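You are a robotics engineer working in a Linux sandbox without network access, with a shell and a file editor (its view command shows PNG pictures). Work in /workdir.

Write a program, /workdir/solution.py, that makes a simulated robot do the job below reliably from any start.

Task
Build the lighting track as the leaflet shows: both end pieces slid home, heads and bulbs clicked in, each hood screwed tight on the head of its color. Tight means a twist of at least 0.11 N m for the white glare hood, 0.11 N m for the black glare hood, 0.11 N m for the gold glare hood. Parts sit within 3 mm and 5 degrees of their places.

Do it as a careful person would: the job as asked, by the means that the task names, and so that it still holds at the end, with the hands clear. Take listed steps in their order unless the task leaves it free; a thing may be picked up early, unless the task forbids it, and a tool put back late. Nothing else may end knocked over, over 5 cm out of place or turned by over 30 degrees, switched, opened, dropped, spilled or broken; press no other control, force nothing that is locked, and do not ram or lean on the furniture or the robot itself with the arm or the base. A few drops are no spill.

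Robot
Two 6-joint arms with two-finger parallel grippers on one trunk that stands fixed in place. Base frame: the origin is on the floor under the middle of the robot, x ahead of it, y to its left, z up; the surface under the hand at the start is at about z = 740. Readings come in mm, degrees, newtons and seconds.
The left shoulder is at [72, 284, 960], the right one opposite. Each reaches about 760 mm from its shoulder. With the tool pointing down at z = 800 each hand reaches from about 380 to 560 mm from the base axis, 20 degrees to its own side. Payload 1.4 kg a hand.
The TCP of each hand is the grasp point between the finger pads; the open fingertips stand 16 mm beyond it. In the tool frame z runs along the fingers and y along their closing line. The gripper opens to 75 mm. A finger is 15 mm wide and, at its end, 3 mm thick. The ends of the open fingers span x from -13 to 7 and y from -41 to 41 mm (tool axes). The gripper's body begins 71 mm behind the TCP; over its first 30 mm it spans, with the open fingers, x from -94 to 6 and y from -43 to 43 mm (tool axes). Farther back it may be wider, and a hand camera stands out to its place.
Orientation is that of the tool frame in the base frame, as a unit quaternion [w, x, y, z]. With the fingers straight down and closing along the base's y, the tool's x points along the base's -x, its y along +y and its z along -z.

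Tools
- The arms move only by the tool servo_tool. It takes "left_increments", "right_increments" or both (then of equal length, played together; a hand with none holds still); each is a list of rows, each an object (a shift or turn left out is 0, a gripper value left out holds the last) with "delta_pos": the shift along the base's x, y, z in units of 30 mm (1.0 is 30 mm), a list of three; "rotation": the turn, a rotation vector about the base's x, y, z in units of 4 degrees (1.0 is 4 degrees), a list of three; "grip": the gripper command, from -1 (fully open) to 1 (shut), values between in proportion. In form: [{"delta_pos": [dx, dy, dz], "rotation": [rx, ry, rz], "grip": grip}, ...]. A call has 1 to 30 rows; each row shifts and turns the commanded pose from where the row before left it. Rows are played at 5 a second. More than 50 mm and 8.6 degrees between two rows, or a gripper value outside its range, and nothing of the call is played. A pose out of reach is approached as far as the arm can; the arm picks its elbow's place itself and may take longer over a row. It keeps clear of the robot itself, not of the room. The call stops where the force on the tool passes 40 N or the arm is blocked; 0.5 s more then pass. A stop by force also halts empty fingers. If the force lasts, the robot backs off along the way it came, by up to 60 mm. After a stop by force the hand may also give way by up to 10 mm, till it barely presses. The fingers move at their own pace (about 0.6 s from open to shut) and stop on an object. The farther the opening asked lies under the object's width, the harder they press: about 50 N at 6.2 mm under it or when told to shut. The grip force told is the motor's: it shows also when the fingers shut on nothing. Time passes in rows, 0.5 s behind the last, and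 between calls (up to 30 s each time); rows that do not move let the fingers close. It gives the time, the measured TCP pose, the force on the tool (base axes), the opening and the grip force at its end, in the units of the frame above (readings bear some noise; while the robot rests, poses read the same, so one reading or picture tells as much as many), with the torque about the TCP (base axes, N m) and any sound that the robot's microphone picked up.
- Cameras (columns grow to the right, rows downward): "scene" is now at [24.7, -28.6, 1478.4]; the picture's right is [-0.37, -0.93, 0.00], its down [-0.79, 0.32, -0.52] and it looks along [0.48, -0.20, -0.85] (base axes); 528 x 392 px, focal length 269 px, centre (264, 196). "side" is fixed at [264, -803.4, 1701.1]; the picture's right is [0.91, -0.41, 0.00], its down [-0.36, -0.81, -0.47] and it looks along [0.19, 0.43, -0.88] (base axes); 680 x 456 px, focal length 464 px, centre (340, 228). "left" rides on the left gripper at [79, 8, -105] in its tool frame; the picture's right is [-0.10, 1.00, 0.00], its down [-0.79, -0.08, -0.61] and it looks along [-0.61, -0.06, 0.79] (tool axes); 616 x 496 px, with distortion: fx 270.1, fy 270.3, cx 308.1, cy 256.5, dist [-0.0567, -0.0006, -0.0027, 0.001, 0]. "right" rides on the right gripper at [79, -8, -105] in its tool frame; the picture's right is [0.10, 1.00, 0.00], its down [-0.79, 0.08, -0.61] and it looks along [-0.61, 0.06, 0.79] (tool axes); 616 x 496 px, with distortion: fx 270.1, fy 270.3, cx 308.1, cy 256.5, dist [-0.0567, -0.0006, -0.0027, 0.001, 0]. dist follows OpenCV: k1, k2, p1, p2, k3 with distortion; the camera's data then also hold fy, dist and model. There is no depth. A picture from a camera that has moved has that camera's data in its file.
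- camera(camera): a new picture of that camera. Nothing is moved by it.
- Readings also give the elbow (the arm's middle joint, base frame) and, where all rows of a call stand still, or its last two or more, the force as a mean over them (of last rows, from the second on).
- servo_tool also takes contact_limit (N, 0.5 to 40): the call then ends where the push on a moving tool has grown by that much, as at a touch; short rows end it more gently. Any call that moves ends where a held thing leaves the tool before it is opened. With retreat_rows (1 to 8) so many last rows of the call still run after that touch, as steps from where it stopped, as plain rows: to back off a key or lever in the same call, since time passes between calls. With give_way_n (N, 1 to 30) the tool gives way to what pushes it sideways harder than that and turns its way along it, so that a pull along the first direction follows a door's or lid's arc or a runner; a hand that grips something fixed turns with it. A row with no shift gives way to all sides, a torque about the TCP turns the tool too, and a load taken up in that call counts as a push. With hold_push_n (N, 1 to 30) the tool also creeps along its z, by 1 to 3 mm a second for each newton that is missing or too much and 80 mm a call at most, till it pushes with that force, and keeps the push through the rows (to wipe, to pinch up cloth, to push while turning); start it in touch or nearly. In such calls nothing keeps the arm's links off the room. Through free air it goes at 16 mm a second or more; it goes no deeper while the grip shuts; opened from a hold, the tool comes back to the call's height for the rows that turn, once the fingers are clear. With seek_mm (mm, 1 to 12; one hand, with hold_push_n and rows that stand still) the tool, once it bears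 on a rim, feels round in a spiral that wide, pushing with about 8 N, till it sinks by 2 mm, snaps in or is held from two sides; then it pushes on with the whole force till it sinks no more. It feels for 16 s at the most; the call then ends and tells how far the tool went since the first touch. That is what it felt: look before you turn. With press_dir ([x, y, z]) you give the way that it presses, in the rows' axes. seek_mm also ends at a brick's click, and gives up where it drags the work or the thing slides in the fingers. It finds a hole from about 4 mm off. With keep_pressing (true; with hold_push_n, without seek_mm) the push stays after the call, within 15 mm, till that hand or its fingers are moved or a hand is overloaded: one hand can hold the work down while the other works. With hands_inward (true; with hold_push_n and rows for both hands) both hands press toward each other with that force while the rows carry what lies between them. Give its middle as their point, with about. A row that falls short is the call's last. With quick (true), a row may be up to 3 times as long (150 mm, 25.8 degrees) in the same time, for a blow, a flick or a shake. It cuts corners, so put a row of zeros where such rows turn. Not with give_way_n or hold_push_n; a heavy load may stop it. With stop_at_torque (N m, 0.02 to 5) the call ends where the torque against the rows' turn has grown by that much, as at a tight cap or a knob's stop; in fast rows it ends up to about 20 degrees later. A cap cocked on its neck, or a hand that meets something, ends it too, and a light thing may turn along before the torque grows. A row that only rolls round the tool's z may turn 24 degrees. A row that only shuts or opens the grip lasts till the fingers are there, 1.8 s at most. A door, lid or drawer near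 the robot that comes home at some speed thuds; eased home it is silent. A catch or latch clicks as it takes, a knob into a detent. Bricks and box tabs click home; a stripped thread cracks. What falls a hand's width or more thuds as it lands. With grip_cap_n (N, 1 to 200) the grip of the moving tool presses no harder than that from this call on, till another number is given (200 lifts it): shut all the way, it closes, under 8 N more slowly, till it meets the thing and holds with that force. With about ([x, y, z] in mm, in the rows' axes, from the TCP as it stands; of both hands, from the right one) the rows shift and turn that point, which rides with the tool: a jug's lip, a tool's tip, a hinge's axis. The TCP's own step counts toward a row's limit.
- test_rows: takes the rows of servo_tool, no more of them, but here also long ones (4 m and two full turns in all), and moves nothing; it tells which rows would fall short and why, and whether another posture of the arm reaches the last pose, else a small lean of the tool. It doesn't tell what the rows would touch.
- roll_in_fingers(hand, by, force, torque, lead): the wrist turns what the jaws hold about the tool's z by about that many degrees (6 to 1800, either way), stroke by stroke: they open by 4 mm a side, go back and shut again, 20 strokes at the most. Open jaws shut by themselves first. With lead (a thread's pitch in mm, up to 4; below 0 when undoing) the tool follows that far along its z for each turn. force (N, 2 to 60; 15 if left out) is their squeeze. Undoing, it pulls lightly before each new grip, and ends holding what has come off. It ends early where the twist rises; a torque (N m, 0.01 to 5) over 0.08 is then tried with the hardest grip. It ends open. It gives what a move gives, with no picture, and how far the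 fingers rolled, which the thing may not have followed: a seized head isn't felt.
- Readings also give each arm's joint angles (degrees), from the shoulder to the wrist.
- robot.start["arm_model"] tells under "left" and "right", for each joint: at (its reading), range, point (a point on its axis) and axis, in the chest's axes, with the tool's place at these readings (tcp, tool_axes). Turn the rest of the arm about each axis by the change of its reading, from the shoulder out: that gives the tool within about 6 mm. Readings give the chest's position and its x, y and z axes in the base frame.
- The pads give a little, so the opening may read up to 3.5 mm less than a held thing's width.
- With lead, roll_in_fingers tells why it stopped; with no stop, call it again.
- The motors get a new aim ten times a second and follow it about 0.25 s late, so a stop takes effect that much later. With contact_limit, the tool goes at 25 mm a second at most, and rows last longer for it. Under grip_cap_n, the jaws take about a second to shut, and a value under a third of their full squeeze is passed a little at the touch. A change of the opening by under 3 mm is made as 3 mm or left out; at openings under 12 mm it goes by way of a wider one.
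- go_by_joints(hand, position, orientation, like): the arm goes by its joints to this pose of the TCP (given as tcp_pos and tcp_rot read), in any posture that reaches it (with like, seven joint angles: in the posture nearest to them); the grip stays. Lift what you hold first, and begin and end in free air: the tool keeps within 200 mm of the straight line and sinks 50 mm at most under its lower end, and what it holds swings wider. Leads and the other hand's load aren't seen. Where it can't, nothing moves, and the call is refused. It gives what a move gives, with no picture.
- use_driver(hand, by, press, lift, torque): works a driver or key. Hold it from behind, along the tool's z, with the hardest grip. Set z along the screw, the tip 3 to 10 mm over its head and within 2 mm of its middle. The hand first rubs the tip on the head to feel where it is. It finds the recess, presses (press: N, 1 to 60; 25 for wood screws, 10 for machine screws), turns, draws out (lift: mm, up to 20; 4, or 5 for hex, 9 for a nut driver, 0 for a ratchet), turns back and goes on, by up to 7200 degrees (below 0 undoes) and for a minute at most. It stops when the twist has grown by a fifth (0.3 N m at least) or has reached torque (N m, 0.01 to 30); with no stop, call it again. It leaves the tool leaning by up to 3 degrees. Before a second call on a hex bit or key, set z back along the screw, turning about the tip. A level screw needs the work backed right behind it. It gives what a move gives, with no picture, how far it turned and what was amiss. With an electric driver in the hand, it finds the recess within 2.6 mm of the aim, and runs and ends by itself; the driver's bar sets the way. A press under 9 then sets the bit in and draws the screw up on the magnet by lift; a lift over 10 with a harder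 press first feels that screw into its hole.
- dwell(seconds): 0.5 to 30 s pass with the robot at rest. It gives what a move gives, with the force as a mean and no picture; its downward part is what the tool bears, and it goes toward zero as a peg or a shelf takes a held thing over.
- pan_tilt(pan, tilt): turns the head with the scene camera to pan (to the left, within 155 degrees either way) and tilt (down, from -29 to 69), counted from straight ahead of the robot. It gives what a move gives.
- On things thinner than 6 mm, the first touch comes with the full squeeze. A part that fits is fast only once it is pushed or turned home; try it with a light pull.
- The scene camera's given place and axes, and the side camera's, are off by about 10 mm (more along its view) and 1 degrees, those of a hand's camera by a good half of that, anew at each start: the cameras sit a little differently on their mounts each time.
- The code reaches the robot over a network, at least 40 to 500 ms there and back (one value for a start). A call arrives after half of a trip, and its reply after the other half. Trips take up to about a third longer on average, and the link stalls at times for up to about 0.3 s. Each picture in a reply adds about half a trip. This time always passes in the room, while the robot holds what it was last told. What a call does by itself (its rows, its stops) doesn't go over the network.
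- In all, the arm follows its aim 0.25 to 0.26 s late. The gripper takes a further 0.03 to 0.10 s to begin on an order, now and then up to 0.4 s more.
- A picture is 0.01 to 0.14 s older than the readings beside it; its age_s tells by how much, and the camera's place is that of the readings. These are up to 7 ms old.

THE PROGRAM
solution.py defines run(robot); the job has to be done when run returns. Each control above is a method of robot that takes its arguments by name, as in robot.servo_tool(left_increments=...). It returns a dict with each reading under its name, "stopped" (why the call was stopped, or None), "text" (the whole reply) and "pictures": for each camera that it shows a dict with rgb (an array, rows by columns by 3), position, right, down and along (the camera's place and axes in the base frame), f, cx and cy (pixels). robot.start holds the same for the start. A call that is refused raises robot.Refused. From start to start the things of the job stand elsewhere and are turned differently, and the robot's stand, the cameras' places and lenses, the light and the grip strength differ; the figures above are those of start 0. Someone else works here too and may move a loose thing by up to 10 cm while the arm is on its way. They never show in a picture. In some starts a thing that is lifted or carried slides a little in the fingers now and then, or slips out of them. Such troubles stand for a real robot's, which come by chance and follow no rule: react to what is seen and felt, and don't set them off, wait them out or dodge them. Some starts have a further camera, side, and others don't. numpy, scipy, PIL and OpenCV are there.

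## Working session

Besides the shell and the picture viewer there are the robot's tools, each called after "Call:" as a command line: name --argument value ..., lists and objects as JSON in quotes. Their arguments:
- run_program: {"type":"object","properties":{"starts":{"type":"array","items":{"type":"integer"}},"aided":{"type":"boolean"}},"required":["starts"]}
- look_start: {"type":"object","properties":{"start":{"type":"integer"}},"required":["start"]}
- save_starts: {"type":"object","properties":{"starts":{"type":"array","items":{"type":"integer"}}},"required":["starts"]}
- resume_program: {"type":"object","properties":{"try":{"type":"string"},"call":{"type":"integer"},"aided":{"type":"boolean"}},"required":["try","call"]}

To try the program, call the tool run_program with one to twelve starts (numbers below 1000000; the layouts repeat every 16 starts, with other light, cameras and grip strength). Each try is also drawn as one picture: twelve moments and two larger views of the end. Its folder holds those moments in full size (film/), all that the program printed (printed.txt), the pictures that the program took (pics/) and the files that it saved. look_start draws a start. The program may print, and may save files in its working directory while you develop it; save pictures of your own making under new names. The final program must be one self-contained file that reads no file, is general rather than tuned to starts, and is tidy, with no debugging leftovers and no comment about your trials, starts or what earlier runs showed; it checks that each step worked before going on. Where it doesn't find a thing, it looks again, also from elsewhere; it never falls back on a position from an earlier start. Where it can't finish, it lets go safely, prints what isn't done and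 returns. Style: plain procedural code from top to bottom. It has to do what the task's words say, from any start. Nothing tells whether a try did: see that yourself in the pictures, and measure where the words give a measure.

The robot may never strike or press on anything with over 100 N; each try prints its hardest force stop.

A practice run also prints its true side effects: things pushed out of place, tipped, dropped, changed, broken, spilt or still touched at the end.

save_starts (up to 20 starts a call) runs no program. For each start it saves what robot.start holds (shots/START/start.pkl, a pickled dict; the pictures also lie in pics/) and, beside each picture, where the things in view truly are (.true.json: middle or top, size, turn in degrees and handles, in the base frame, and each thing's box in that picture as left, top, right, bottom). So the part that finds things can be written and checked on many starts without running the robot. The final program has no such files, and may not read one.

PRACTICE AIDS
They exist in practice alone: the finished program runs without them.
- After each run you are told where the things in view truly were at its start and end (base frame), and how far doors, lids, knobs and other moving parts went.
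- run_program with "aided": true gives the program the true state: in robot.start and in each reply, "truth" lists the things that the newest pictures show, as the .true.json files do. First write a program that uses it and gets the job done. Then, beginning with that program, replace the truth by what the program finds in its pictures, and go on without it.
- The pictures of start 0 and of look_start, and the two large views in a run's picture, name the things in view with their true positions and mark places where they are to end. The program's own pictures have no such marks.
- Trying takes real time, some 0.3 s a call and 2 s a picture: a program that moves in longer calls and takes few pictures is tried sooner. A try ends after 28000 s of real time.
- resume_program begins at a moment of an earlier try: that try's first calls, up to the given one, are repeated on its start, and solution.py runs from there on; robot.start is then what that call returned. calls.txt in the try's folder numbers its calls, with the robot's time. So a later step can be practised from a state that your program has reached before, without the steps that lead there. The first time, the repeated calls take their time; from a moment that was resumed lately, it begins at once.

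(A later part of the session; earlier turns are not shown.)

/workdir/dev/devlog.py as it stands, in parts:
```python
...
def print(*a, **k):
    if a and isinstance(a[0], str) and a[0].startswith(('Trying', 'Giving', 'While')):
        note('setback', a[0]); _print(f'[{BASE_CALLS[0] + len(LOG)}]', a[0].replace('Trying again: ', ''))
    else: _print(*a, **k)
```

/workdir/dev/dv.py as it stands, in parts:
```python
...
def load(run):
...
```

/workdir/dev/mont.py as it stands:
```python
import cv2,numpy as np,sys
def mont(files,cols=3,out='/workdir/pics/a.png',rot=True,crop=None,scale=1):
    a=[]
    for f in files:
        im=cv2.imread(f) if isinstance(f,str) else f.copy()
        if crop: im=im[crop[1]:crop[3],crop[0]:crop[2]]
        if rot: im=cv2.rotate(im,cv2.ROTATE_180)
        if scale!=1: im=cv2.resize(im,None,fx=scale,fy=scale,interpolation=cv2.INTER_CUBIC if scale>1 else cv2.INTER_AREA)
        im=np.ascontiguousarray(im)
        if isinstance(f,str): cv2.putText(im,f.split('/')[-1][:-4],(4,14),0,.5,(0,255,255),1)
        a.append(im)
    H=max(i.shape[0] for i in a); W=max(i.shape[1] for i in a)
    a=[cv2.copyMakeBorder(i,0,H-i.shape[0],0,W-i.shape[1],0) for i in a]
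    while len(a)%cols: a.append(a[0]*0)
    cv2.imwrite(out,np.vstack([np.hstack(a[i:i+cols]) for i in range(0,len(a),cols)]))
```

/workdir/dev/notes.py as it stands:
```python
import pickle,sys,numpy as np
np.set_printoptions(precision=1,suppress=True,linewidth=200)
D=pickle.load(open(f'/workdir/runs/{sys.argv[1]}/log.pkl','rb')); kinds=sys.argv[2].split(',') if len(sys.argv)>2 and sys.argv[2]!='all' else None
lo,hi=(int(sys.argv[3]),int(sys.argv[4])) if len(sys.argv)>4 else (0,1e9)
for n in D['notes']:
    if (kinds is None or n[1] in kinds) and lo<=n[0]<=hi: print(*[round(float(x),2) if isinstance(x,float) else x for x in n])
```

```bash
cd /workdir && export OMP_NUM_THREADS=1 && python dev/notes.py 033_start72 leg,setback,reach,inspect,stage,drag,flip 380 520 | cut -c1-170; echo; python dev/notes.py 033_start60 leg,setback,reach,inspect,stage,hold,drag 0 70 | cut -c1-170 | head -40; cat dev/show.py dev/lib.py
```

```text
405 leg bulb 1 left 1.24 False 67 35.0
408 inspect bulb 1 0.79 0.54 [-0.7 -0.7  0.1 -0.   0.  -0. ]
410 inspect bulb 1 0.76 0.04 [ 1.7  2.   0.7 -0.  -0.   0. ]
415 reach [ 0.7  0.6  0.9 -0.4  0.   0.1]
445 leg bulb 2 left 1.24 False 67 35.0
448 inspect bulb 2 0.8 0.91 [ 1.7 -2.1  0.4 -0.  -0.   0. ]
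450 inspect bulb 2 0.79 0.92 [-0.5  0.  -0.  -0.2 -0.2  0. ]
452 reach [ 0.8  0.1  0.6 -0.  -0.1 -0.1]
485 leg bulb 3 right 4.47 False 67 60.0
489 inspect bulb 3 0.74 0.59 [-0.1  2.1  0.5 -0.  -0.   0. ]
491 inspect bulb 3 0.55 -0.08 [-1.2  1.   0.4 -0.1 -0.3 -0. ]
491 setback Trying again: the bulb 3 is not where it was.
496 stage find_things 2
496 stage found 0
496 leg bulb 3 right 5.01 False 67 60.0
499 inspect bulb 3 0.75 0.66 [-1.8 -1.4  0.4 -0.  -0.  -0. ]
501 inspect bulb 3 0.56 -0.06 [-1.3  2.   0.6 -0.2 -0.4  0. ]
501 setback Trying again: the bulb 3 is not where it was.
506 stage find_things 2
506 stage found 0
506 leg bulb 3 right 4.39 False 67 60.0
509 inspect bulb 3 0.75 0.59 [-0.7 -2.8  0.1 -0.  -0.  -0. ]
511 inspect bulb 3 0.56 0.18 [-0.3  0.7  0.7 -0.   0.  -0. ]
511 setback Trying again: the bulb 3 is not where it was.
516 stage find_things 2
516 stage found 0
516 leg bulb 3 right 4.66 False 67 60.0
519 inspect bulb 3 0.75 0.65 [-1.3 -2.2  0.5 -0.  -0.   0. ]

37 stage find_things 14
37 stage found 0
38 leg black head left 5.12 True 75.0 15.57
42 inspect black head 0.6 0.95 [-0.5 -1.8 -0.5  1.3 -1.5 -1. ]
44 inspect black head 0.76 0.94 [-0.2  0.4  0.4  1.  -1.3 -0. ]
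45 reach [-0.2 -0.4  0.1  0.1 -0.1  0.1]
48 hold 0.66
51 setback Trying again: the black head slipped out of the fingers.
51 leg power feed left 2.29 False 53 20.0
54 inspect power feed 0.01 -1.0 [ 0.   0.1  0.   0.  -0.   0.1]
54 setback Trying again: the power feed is not where it was.
62 stage find_things 2
62 stage found 0
62 setback Trying again: no way to take the power feed to its place.
62 setback Trying again: no way to take the power feed to its place.
62 setback Trying again: no way to take the power feed to its place.
62 setback Trying again: no way to take the power feed to its place.
62 setback Trying again: no way to take the power feed to its place.
62 setback Trying again: no way to take the power feed to its place.
62 setback Trying again: no way to take the power feed to its place.
62 setback Trying again: no way to take the power feed to its place.
62 setback Trying again: no way to take the power feed to its place.
62 setback Trying again: no way to take the power feed to its place.
62 setback Trying again: no way to take the power feed to its place.
62 setback Trying again: no way to take the power feed to its place.
62 setback Trying again: no way to take the power feed to its place.
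62 setback Trying again: no way to take the power feed to its place.
62 setback Giving up: the power feed could not be fitted.
exec(open('/workdir/dev/lib.py').read())
D=load_run(sys.argv[1]); V=D['views']; sel=eval('V['+sys.argv[2]+']') if ':' in sys.argv[2] else [v for v in V if v['call'] in eval('['+sys.argv[2]+']')]
show(sel,int(sys.argv[3]) if len(sys.argv)>3 else 4,float(sys.argv[4]) if len(sys.argv)>4 else .72,overlay=len(sys.argv)<6)
import pickle,sys,time,glob,json
sys.path.insert(0,'/workdir/dev')
for _f in sorted(glob.glob('/workdir/src/s[0-9]*.py')): exec(compile(open(_f).read(),_f,'exec'))
from mont import mont
np.set_printoptions(precision=2,suppress=True,linewidth=170)
def reset():
    THINGS.clear(); TABLE_COLOUR.clear()
    for h in HANDS: ARM[h].update(errors=np.zeros(24),covariance=np.diag(ERROR_SPREAD**2),sightings=[],fingers=None)
def old_views(run):
    log=pickle.load(open(f'/workdir/runs/{run}/log.pkl','rb')); V=[]; last=None
    for name,kw,rep in log:
        if 'left_tcp_pos' in rep: last=rep
        if name=='camera':
            h=kw['camera']; v=make_view(rep['pictures'][h],h); v['truth']=rep.get('truth'); v['rep']=last
            if h in HANDS: v.update(q=np.delete(last[h+'_joint angles'],2),width=last[h+'_width'])
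            V.append(v)
    return V,log
def draw(v,things,scale=1.5,gain=1.4,others=None):
    im=cv2.resize(np.clip(v['rgb'][...,::-1]*gain,0,255).astype(np.uint8),None,fx=scale,fy=scale,interpolation=cv2.INTER_CUBIC)
    for t in things:
        e=visible_edges(v,t['model'],t['T'],[o for o in things if o is not t])
        for p in e['pixels']: cv2.circle(im,tuple(np.round(((p+.5)*scale-.5)*8).astype(int)),5,(0,255,0),-1,cv2.LINE_AA,3)
    return im
def load_survey(run):
    D=pickle.load(open(f'/workdir/runs/{run}/log.pkl','rb')); E=D['extra']; reset()
    ARM.update(E['ARM']); THINGS.update(E['THINGS']); SCENE.update(E['SCENE']); TABLE_COLOUR.update(E['TC'])
    for t in THINGS.values(): t['model']=make_model(t['kind'],t['colour'])
    for v in E['views']+[E['head']]: sort_tones(v)
    return E['views'],E['head'],D
def truth_of(D):
    out={}
    for rep in [D['start']]+[r for _,_,r in D['log']]:
        for t in rep.get('truth') or []:
            key=t['name'] if 'spot' not in t['name'] else t['name']+str(round(t['centre'][0]/20))+str(round(t['centre'][1]/20))
            out[key]=t
    return list(out.values())
def compare(D,verbose=True):
    tr=[t for t in truth_of(D) if 'centre' in t]
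    alias=lambda n:{'bulb':'spot bulb'}.get(n[:-2],n.replace(' head',' track head').replace(' hood',' glare hood') if 'block' not in n else n)
    P=[];out=[]
    for t in THINGS.values():
        if t['kind'] in('track',): continue
        c=[u for u in tr if u['name']==alias(t['name'])]
        if t['T'] is None: out.append((t,None)); continue
        if not c: continue
        u=min(c,key=lambda u:length(np.array(u['centre'])-place(t['T']))); out.append((t,u))
        if t['kind']!='leaflet' and length(np.array(u['centre'])-place(t['T']))<60: P.append(np.r_[place(t['T']),u['centre']])
    P=np.array(P); f=lambda p:(apply(shift(p[0],p[1],0)@rz(p[2]),P[:,:3])-P[:,3:])[:,:2].ravel()
    p=least_squares(f,np.zeros(3),loss='soft_l1',f_scale=2).x; F=shift(p[0],p[1],0)@rz(p[2])
    for t,u in out:
        if u is None: print('   MISSING',t['name']); continue
        T=F@t['T']; e=place(T)-u['centre']; tilt=np.degrees(np.arccos(np.clip(T[2,2],-1,1))); yaw=np.degrees(np.arctan2(T[1,0],T[0,0])); d=t.get('dbg',{})
        dy=0 if t['kind'] in ROUND else (yaw-u['yaw']+90)%180-90 if 'block' in t['kind'] else (yaw-u['yaw']+180)%360-180
        bad=abs(e[1])>15 if t['kind']=='leaflet' else (length(e)>7 or abs(tilt-u["tilt"])>6 or abs(dy)>7)
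        if verbose or bad: print('  ','BAD' if bad else '   ',f"{t['name']:11s} e={e.round(1)} tilt {tilt:.0f}/{u['tilt']} dyaw {dy:.0f} sup {d.get('support',0):.2f} pur {d.get('purity',0):.2f} sc {d.get('score',0):.0f}")
    return F
def load_found(s):
    import os
    f=f'/workdir/dev/found{s}.pkl'; V,H,D=load_survey(f'007_start{s}')
    if not os.path.exists(f):
        TABLE_COLOUR.clear()
        for v in V: sort_tones(v)
        find_leaflet(V); find_things(V); pickle.dump({n:t['T'] for n,t in THINGS.items()},open(f,'wb'))
    THINGS.clear(); add_things()
    for n,T in pickle.load(open(f,'rb')).items(): THINGS[n]['T']=T
    return V,H,D
ORDER=['power feed','end cap']+[c+' head' for c in COLOURS]+[f'bulb {i}' for i in (1,2,3)]+[c+' hood' for c in COLOURS]
exec(open('/workdir/dev/devlog.py').read()); np.set_printoptions(precision=2,suppress=True,linewidth=170)
def load_run(run):
    D=pickle.load(open(f'/workdir/runs/{run}/log.pkl','rb')); restore(None,D['state']); FOLDER[0]=f'/workdir/runs/{run}'; return D
def at_view(v):
    fat(v)
    for n,(T,f) in v['poses'].items(): THINGS[n].update(T=T,fitted=f)
    for h in HANDS: ARM[h].update(load=None,hold=None)
    if v['load']: ARM[v['camera']].update(load=THINGS[v['load']],hold=v['hold']); THINGS[v['load']]['T']=v['tool']@v['hold']
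    sort_tones(v)
def show(V,cols=4,scale=.75,gain=1.4,overlay=True):
    ims=[]
    for v in V:
        at_view(v); im=draw(v,[t for t in known_things() if t['kind']!='leaflet'] if overlay else [],scale,gain); im=cv2.rotate(im,cv2.ROTATE_180); cv2.putText(im,f"{v['call']} {v['camera']}",(5,18),0,.6,(0,255,255),2); ims.append(im)
    mont(ims,cols,rot=False)
def zoom(v,p,things=(),h=40,s=6,gain=1.3):
    c=project(v,p)[0]; c0=np.round(c).astype(int)-h
    M=np.float32([[s,0,-c0[0]*s+s/2-.5],[0,s,-c0[1]*s+s/2-.5]]); im=cv2.warpAffine(np.clip(v['rgb'][...,::-1]*gain,0,255).astype(np.uint8),M,(2*h*s,2*h*s),flags=cv2.INTER_CUBIC)
    for t in things:
        for q in visible_edges({**v,'clear':v['inside']},t['model'],t['T'],[o for o in things if o is not t])['pixels']: cv2.circle(im,tuple(np.round((q-c0+.5)*s-.5).astype(int)),1,(0,255,0),-1)
    return im
```

```bash
cd /workdir && export OMP_NUM_THREADS=1 && python dev/notes.py 033_start71 leg,setback,reach,inspect,hold,tap,flip,seat 470 980 | cut -c1-150
```

```text
476 seat 0.9 161.0 [-0.4  0.1  0.1  0.  -0.1 -0. ]
476 leg white hood left 5.46 False 75.0 50.0
481 flip 0.95 0.68 1.0
481 inspect white hood 0.95 0.98 [-1.2  0.3  0.4  0.   0.   0. ]
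483 flip 0.88 0.88 1.0
483 inspect white hood 0.88 0.95 [ 0.4  0.9  0.7 -0.5 -1.5  0. ]
492 reach [-0.9  1.1 -0.2  0.1  0.3 -0. ]
495 hold 0.87
497 hold 0.89
500 hold 0.9
508 tap [ 2.6  2.1 27.2]
510 hold 0.89
520 tap [-0.   2.9 24. ]
522 hold 0.91
530 tap [ 1.1  4.7 24.7]
532 hold 0.88
540 tap [ 0.2  0.9 24.3]
542 hold 0.74
550 tap [-0.7  2.9 24. ]
552 hold 0.89
560 tap [ 4.7  1.9 26.1]
562 hold 0.95
572 tap [ 3.5  1.1 25.6]
574 hold 0.68
582 tap [ 1.7  1.3 24.9]
584 hold 0.93
584 setback Trying again: the white hood does not go in.
594 flip 1.0 1.0 0.0
594 inspect white hood 1.0 1.0 [  5.7 -10.4   0.2  -0.    0.    1.4]
594 leg white hood left 2.08 False 75.0 40.0
597 flip 0.93 0.92 -0.0
597 inspect white hood 0.93 0.99 [ 1.5 -1.4  0.3 -0.   0.  -0.2]
599 flip 0.99 0.98 -0.0
599 inspect white hood 0.99 1.0 [ 0.1  0.5  0.5  0.3 -0.5 -0.2]
600 reach [-0.2 -0.4 -0.8 -0.2  0.1  0.2]
603 hold 0.92
605 hold 0.91
610 hold 0.92
620 tap [-1.7 -1.9 17.4]
628 leg white hood left 0.0 False 75.0 0.0
631 inspect white hood 0.95 0.59 [ 2.8 -0.2 -0.4  0.6  0.4 -0. ]
633 inspect white hood 0.93 0.6 [-0.3 -2.3  0.5  0.1 -0.1 -0. ]
635 reach [-0.6 -0.4 -0.8  0.   0.1 -0. ]
637 hold 0.95
722 seat 0.81 156.0 [-0.1 -0.5 -0.2 -0.2  0.1 -0. ]
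722 leg black hood right 5.27 False 75.0 55.0
726 flip 0.85 0.72 1.0
726 inspect black hood 0.85 0.91 [-1.6  3.6 -0.9  0.   0.   0. ]
728 flip 0.97 0.98 1.0
728 inspect black hood 0.97 0.9 [ 0.8  0.6 -0.3 -0.1  0.1 -0. ]
732 reach [ 0.6 -0.4 -0.3  0.  -0.3  0. ]
735 hold 0.98
736 setback Trying again: the black hood slipped out of the fingers.
741 leg black hood right 5.27 False 75.0 55.0
744 flip 0.87 0.9 1.0
744 inspect black hood 0.87 0.95 [ 1.9  1.  -1.4 -0.  -0.   0. ]
746 flip 0.96 0.96 1.0
746 inspect black hood 0.96 0.94 [-0.1 -2.4  0.9 -0.8 -1.3 -0. ]
748 reach [ 0.9  0.7  0.8  0.1 -0.2  0.1]
751 hold 0.98
753 hold 0.99
755 hold 0.97
765 tap [-0.2  2.2 27. ]
767 hold 0.97
773 tap [ 0.5  2.9 26.7]
775 hold 0.98
783 tap [ 0.3  3.  24.6]
785 hold 0.99
791 tap [ 1.1  1.5 26.6]
793 hold 0.99
801 tap [-0.7  1.1 25.8]
803 hold 0.98
813 tap [ 1.2  2.1 26.4]
815 hold 0.97
825 tap [ 0.   1.7 26.5]
827 hold 0.99
839 tap [ 0.6  2.7 26.9]
841 hold 0.98
841 setback Trying again: the black hood does not go in.
851 flip 0.76 0.92 1.0
851 inspect black hood 0.76 0.93 [ 2.  -0.9  0.8 -0.  -0.  -0. ]
851 leg black hood left 0.0 False 75.0 0.0
856 flip 0.64 0.69 1.0
856 inspect black hood 0.64 0.81 [-1.7 -0.8 -0.7 -0.  -0.  -0. ]
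858 flip 0.67 0.78 1.0
858 inspect black hood 0.67 0.91 [ 0.2 -1.  -0.6 -0.2 -0.5  0. ]
861 reach [ 1.1 -0.4  0.1  0.  -0.1  0. ]
864 hold 0.6
867 hold 0.63
873 hold 0.6
876 hold 0.6
884 tap [ 0.6  0.4 26.1]
886 hold 0.6
894 tap [-0.3 -0.  25.4]
896 hold 0.62
910 tap [ 1.7 -0.9 24.9]
912 hold 0.63
922 tap [-1.5  0.7 24.7]
924 hold 0.63
932 tap [ 1.   0.1 24.3]
934 hold 0.63
946 tap [-1.6  0.3 24.6]
948 hold 0.61
960 tap [-1.3  0.6 24.4]
962 hold 0.64
974 tap [-0.1  0.2 24.5]
976 hold 0.64
976 setback Trying again: the black hood does not go in.
```

```bash
cd /workdir && export OMP_NUM_THREADS=1 && python dev/show.py 033_start71 "481,483,495,500,594,597,599,610,726,728,735,744,755,851,858,876" 4 .62 && python dev/notes.py 033_start71 leg,setback,flip 976 2700 | cut -c1-100 | head -70
```

```text
976 setback Trying again: the black hood does not go in.
986 flip 0.71 0.77 1.0
986 leg black hood left 0.0 False 75.0 0.0
989 flip 0.68 0.69 1.0
991 flip 0.69 0.75 1.0
1092 setback Trying again: the black hood does not go in.
1103 flip 0.68 0.74 1.0
1103 leg black hood left 0.0 False 75.0 0.0
1106 flip 0.72 0.75 1.0
1108 flip 0.7 0.75 1.0
1194 setback Trying again: the black hood does not go in.
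1205 flip 0.62 0.71 1.0
1205 leg black hood left 0.0 False 75.0 0.0
1208 flip 0.69 0.75 1.0
1210 flip 0.68 0.74 1.0
1326 setback Trying again: the black hood does not go in.
1337 flip 0.61 0.71 1.0
1337 leg black hood left 0.0 False 75.0 0.0
1340 flip 0.65 0.69 1.0
1342 flip 0.68 0.74 1.0
1480 setback Trying again: the black hood does not go in.
1490 flip 0.67 0.7 1.0
1490 leg black hood left 0.0 False 75.0 0.0
1493 flip 0.68 0.72 1.0
1495 flip 0.69 0.73 1.0
1609 setback Trying again: the black hood does not go in.
1620 flip 0.61 0.67 1.0
1620 leg black hood left 0.0 False 75.0 0.0
1623 flip 0.69 0.72 1.0
1625 flip 0.68 0.74 1.0
1734 setback Trying again: the black hood does not go in.
1745 flip 0.64 0.69 1.0
1745 leg black hood left 0.0 False 75.0 0.0
1748 flip 0.69 0.75 1.0
1750 flip 0.67 0.75 1.0
1858 setback Trying again: the black hood does not go in.
1868 flip 0.62 0.72 1.0
1868 leg black hood left 0.0 False 75.0 0.0
1871 flip 0.69 0.75 1.0
1873 flip 0.67 0.73 1.0
1994 setback Trying again: the black hood does not go in.
2004 flip 0.64 0.65 1.0
2004 leg black hood left 0.0 False 75.0 0.0
2007 flip 0.7 0.73 1.0
2009 flip 0.69 0.72 1.0
2111 setback Trying again: the black hood does not go in.
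2122 flip 0.62 0.71 1.0
2122 leg black hood left 0.0 False 75.0 0.0
2125 flip 0.69 0.7 1.0
2127 flip 0.69 0.75 1.0
2243 setback Trying again: the black hood does not go in.
2254 flip 0.61 0.7 1.0
2254 leg black hood left 0.0 False 75.0 0.0
2257 flip 0.68 0.73 1.0
2259 flip 0.69 0.74 1.0
2383 setback Trying again: the black hood does not go in.
2394 flip 0.59 0.72 1.0
2394 leg black hood left 0.0 False 75.0 0.0
2397 flip 0.68 0.74 1.0
2399 flip 0.71 0.76 1.0
2519 setback Trying again: the black hood does not come down to its thread.
2529 flip 0.61 0.69 1.0
2529 leg black hood left 0.0 False 75.0 0.0
2532 flip 0.71 0.77 1.0
2534 flip 0.68 0.74 1.0
2625 setback Trying again: the black hood does not go in.
2625 setback Giving up: the black hood could not be fitted.
2636 flip 0.63 0.69 1.0
```

View /workdir/pics/a.png

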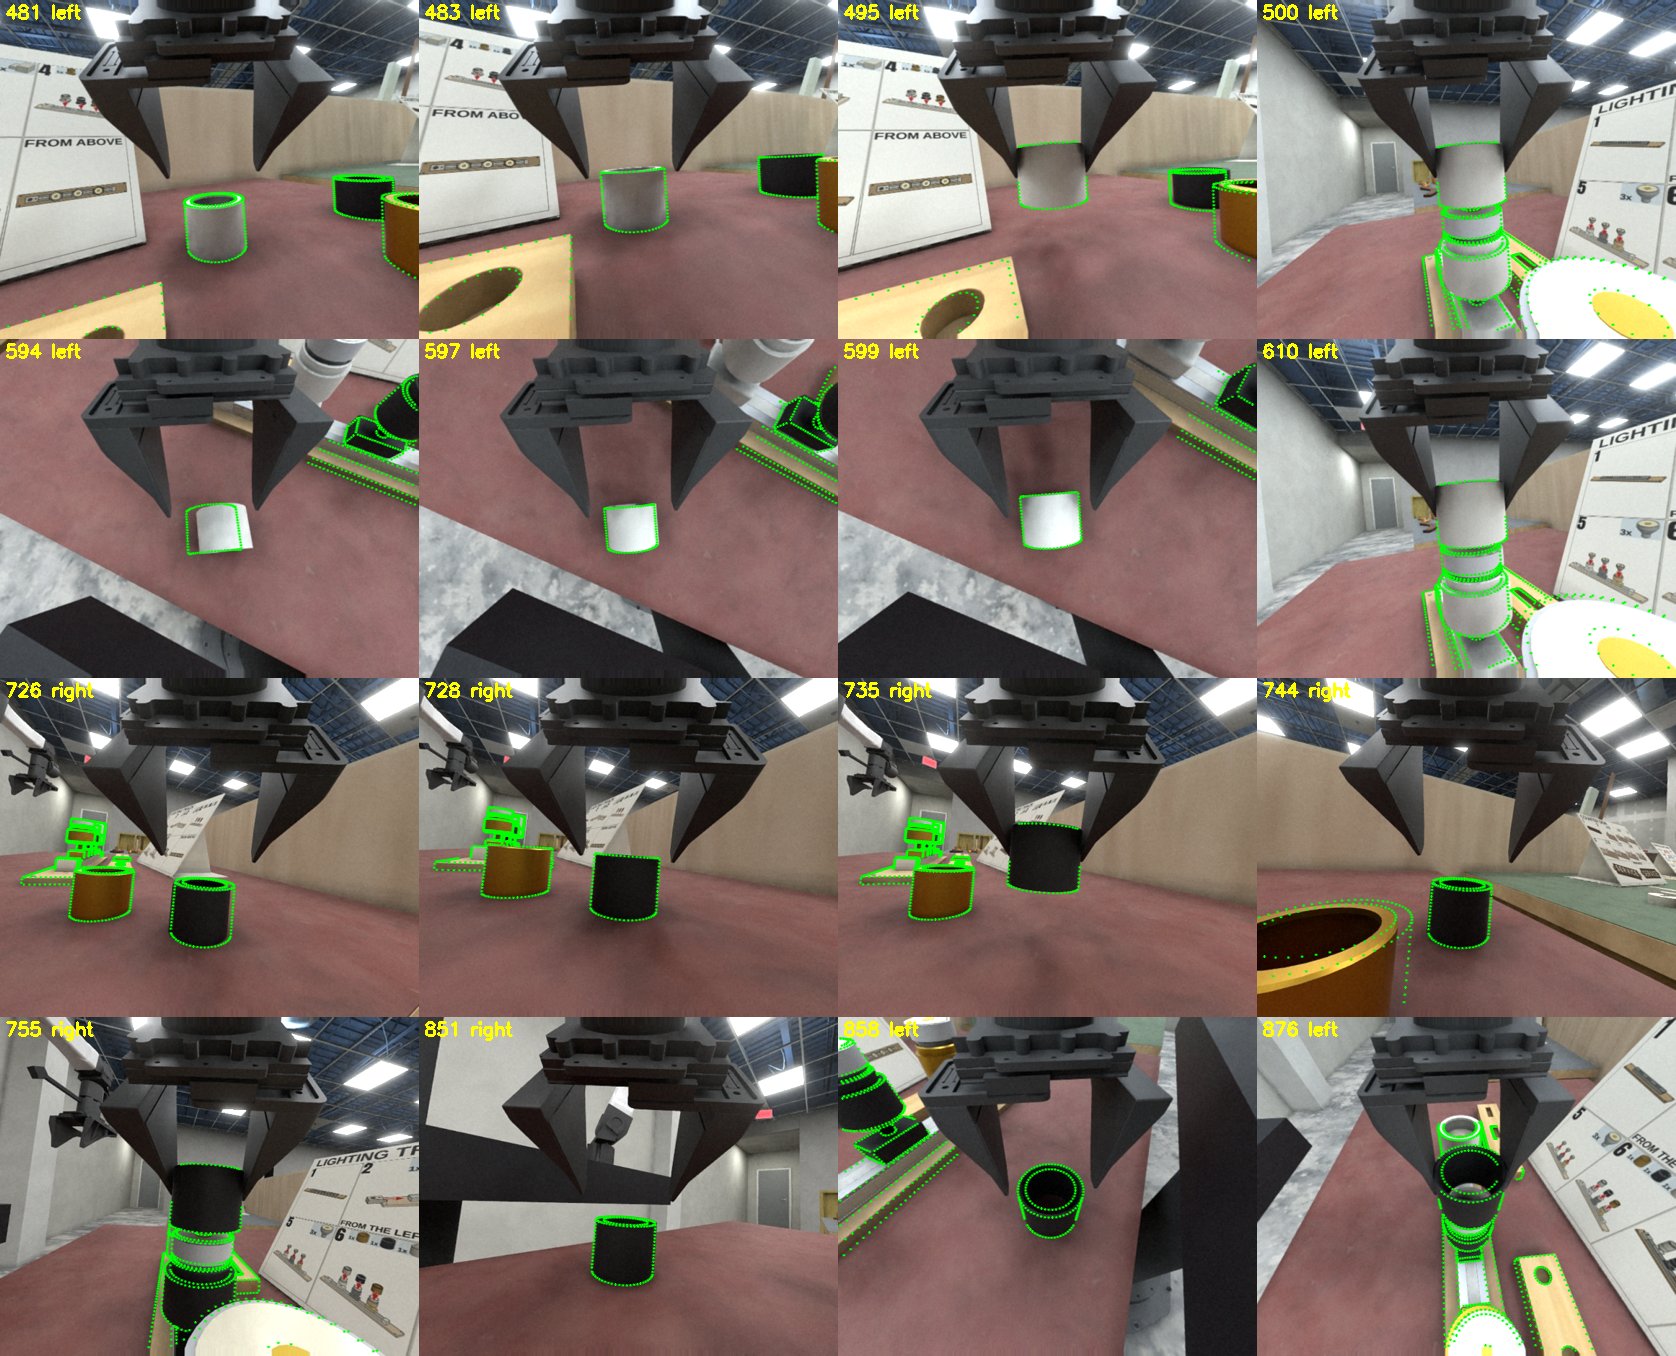

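```bash
cd /workdir && export OMP_NUM_THREADS=1 && cat > dev/t83.py <<'E'
exec(open('/workdir/dev/lib.py').read())
for run in sys.argv[1:]:
    D=pickle.load(open(f'/workdir/runs/{run}/log.pkl','rb')); last={}
    for v in D['views']:
        for t in v['truth'] or []:
            if 'hood' in t['name'] and 'centre' in t:
                key=(round(t['tilt']/20),round(t['centre'][0]/60),round(t['centre'][1]/60))
                if last.get(t['name'],(None,))[0]!=key[0]: print(run,v['call'],t['name'],t['centre'],t['tilt'],t['yaw'])
                last[t['name']]=key
E
python dev/t83.py 033_start71 032_start55 | head -30; grep -n -i "hood" src/s02_shapes.py src/s07_finding.py src/s06_survey.py
```

```text
033_start71 8 white glare hood [646.0, -75.0, 763.0] 0 69.0
033_start71 8 black glare hood [634.0, -278.0, 763.0] 0 -85.0
033_start71 8 gold glare hood [545.0, -202.0, 763.0] 0 120.0
033_start71 589 white glare hood [273.0, 373.0, 825.0] 90 119.0
033_start71 605 white glare hood [459.0, 331.0, 921.0] 2 -179.0
033_start71 739 black glare hood [613.0, -294.0, 763.0] 180 34.0
032_start55 8 white glare hood [646.0, -75.0, 763.0] 0 69.0
032_start55 8 black glare hood [634.0, -278.0, 763.0] 0 -85.0
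032_start55 8 gold glare hood [545.0, -202.0, 763.0] 0 120.0
032_start55 639 black glare hood [285.0, -45.0, 820.0] 92 153.0
032_start55 644 black glare hood [300.0, -13.0, 769.0] 90 151.0
032_start55 660 black glare hood [462.0, 216.0, 917.0] 179 -159.0
032_start55 770 black glare hood [283.0, 193.0, 824.0] 90 91.0
032_start55 825 black glare hood [281.0, 162.0, 807.0] 91 91.0
032_start55 828 black glare hood [458.0, 218.0, 915.0] 178 172.0
032_start55 968 black glare hood [305.0, 61.0, 825.0] 89 31.0
032_start55 987 black glare hood [459.0, 217.0, 919.0] 179 158.0
032_start55 1138 black glare hood [279.0, 192.0, 823.0] 84 91.0
032_start55 1173 black glare hood [284.0, 206.0, 817.0] 91 92.0
032_start55 1175 black glare hood [460.0, 218.0, 920.0] 178 175.0
032_start55 1193 black glare hood [340.0, 267.0, 769.0] 90 -51.0
032_start55 1212 black glare hood [261.0, 615.0, 824.0] 92 -120.0
032_start55 1217 black glare hood [268.0, 627.0, 769.0] 90 -119.0
032_start55 1227 black glare hood [280.0, 617.0, 799.0] 120 -145.0
032_start55 1229 black glare hood [458.0, 221.0, 913.0] 177 -120.0
032_start55 1244 black glare hood [321.0, 237.0, 763.0] 0 -95.0
src/s07_finding.py:11:    'hood': [rx(0), rx(90), rx(180)]}
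src/s07_finding.py:12:STEADY_RESTS = {'feed': 5, 'cap': 5, 'head': 2, 'bulb': 2, 'hood': 2}   # so many of them serve for setting a part down
src/s07_finding.py:13:ROUND = ('bulb', 'hood')
src/s07_finding.py:15:TWO_FACED = ('feed', 'cap', 'hood')   # these look much the same upside down, but seldom lie so
src/s06_survey.py:12:        names += [(f'{colour} head', 'head', colour), (f'bulb {i + 1}', 'bulb', 'white'), (f'{colour} hood', 'hood', colour)]
src/s06_survey.py:23:        THINGS[f'{colour} hood'].update(base=head, seat=shift(0, 0, 60.3))
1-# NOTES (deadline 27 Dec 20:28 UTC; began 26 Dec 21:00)
2:- Leaflet: 1 track; 2 power feed slid into LEFT (+y) end; 3 end cap into RIGHT end; 4 heads white, black, gold from left to right; 5 bulbs; 6 hoods.
3:- Track is on a board screwed to the red table, along ~y. Head block (3 slots) and bulb block (3 holes) are empty, loose. Heads lie on side (tilt 74 usual; some lean on board/blocks/track). Bulbs stand on narrow base (lying tilt 67 in layouts 2, 6). Hoods stand. shots/0..15 = saved starts with truth.
4-- dev/kin.py: fk/ik verified against readings. dev/ex.py: experiment harness (cat kin.py ex.py e1.py > ../solution.py). dev/mont.py: montage.
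5-- servo_tool returns no pictures; camera() returns pictures only (no readings). A row out of reach ends the call. 61 calls+19 pics+90 s sim = 2.3 min real.
6-- run experiments with aided=true (keeps tally clean). run 004 (unaided) was only a look-around.
--
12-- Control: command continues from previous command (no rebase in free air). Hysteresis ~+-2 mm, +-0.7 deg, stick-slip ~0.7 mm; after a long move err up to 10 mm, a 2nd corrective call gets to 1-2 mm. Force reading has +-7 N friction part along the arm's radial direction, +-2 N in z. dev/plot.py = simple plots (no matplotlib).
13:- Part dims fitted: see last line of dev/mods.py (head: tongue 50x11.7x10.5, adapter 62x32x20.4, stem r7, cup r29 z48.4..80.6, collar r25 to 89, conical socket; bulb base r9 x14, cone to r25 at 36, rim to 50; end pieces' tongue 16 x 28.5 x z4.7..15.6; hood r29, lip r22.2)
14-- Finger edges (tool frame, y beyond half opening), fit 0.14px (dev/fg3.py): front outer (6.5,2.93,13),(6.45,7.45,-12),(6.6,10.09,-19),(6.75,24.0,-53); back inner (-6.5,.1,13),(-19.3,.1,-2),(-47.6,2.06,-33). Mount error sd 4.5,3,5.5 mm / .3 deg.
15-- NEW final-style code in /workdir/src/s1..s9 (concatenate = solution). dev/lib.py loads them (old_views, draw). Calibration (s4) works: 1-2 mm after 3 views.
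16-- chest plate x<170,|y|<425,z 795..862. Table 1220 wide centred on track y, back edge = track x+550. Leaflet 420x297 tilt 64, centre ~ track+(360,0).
--
20-- find_things works on the 12 logged layouts (~18 s each, 1-3 mm). find_leaflet(views) = contrast search. Use OMP_NUM_THREADS=1.
21:- src/s8_planning.py: plan/next_leg; dev/t15.py (whole-order plan on logged layouts), t16.py (infeasible stances). Hand camera = 25 mm box on a rod; leaning forward puts it UNDER the hand. OPEN: layout 8's cap (745,-94) and black hood (700,57) have no grasp -> drag with closed fingers (roll ~65-90, lean ~60)?
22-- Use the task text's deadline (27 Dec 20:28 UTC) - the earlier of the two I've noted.
23-- kp ~ [5.3,5.3,5.2,.3,.18,.16] Nm/deg (run 009). Track end = closed channel; end pieces must slide ON the board. hold_push_n+press_dir sideways bends wrist 10 deg (run 008).
24-- bear() = feed-forward push works. Feed/cap: slide on board, 5 N down, NOSE-DOWN 3 deg entry (flat entry jams on chamfer), friction fit over last 7.5 mm, ~16 N; no sound. Head snap at 13-17 N (reply['heard']=='snap'); head tongue catches on the rim when 0.6 mm off. Bulb seat = head+40, snap at ~12 N. Small-move accuracy ~1 mm rms (run 013).
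--
```

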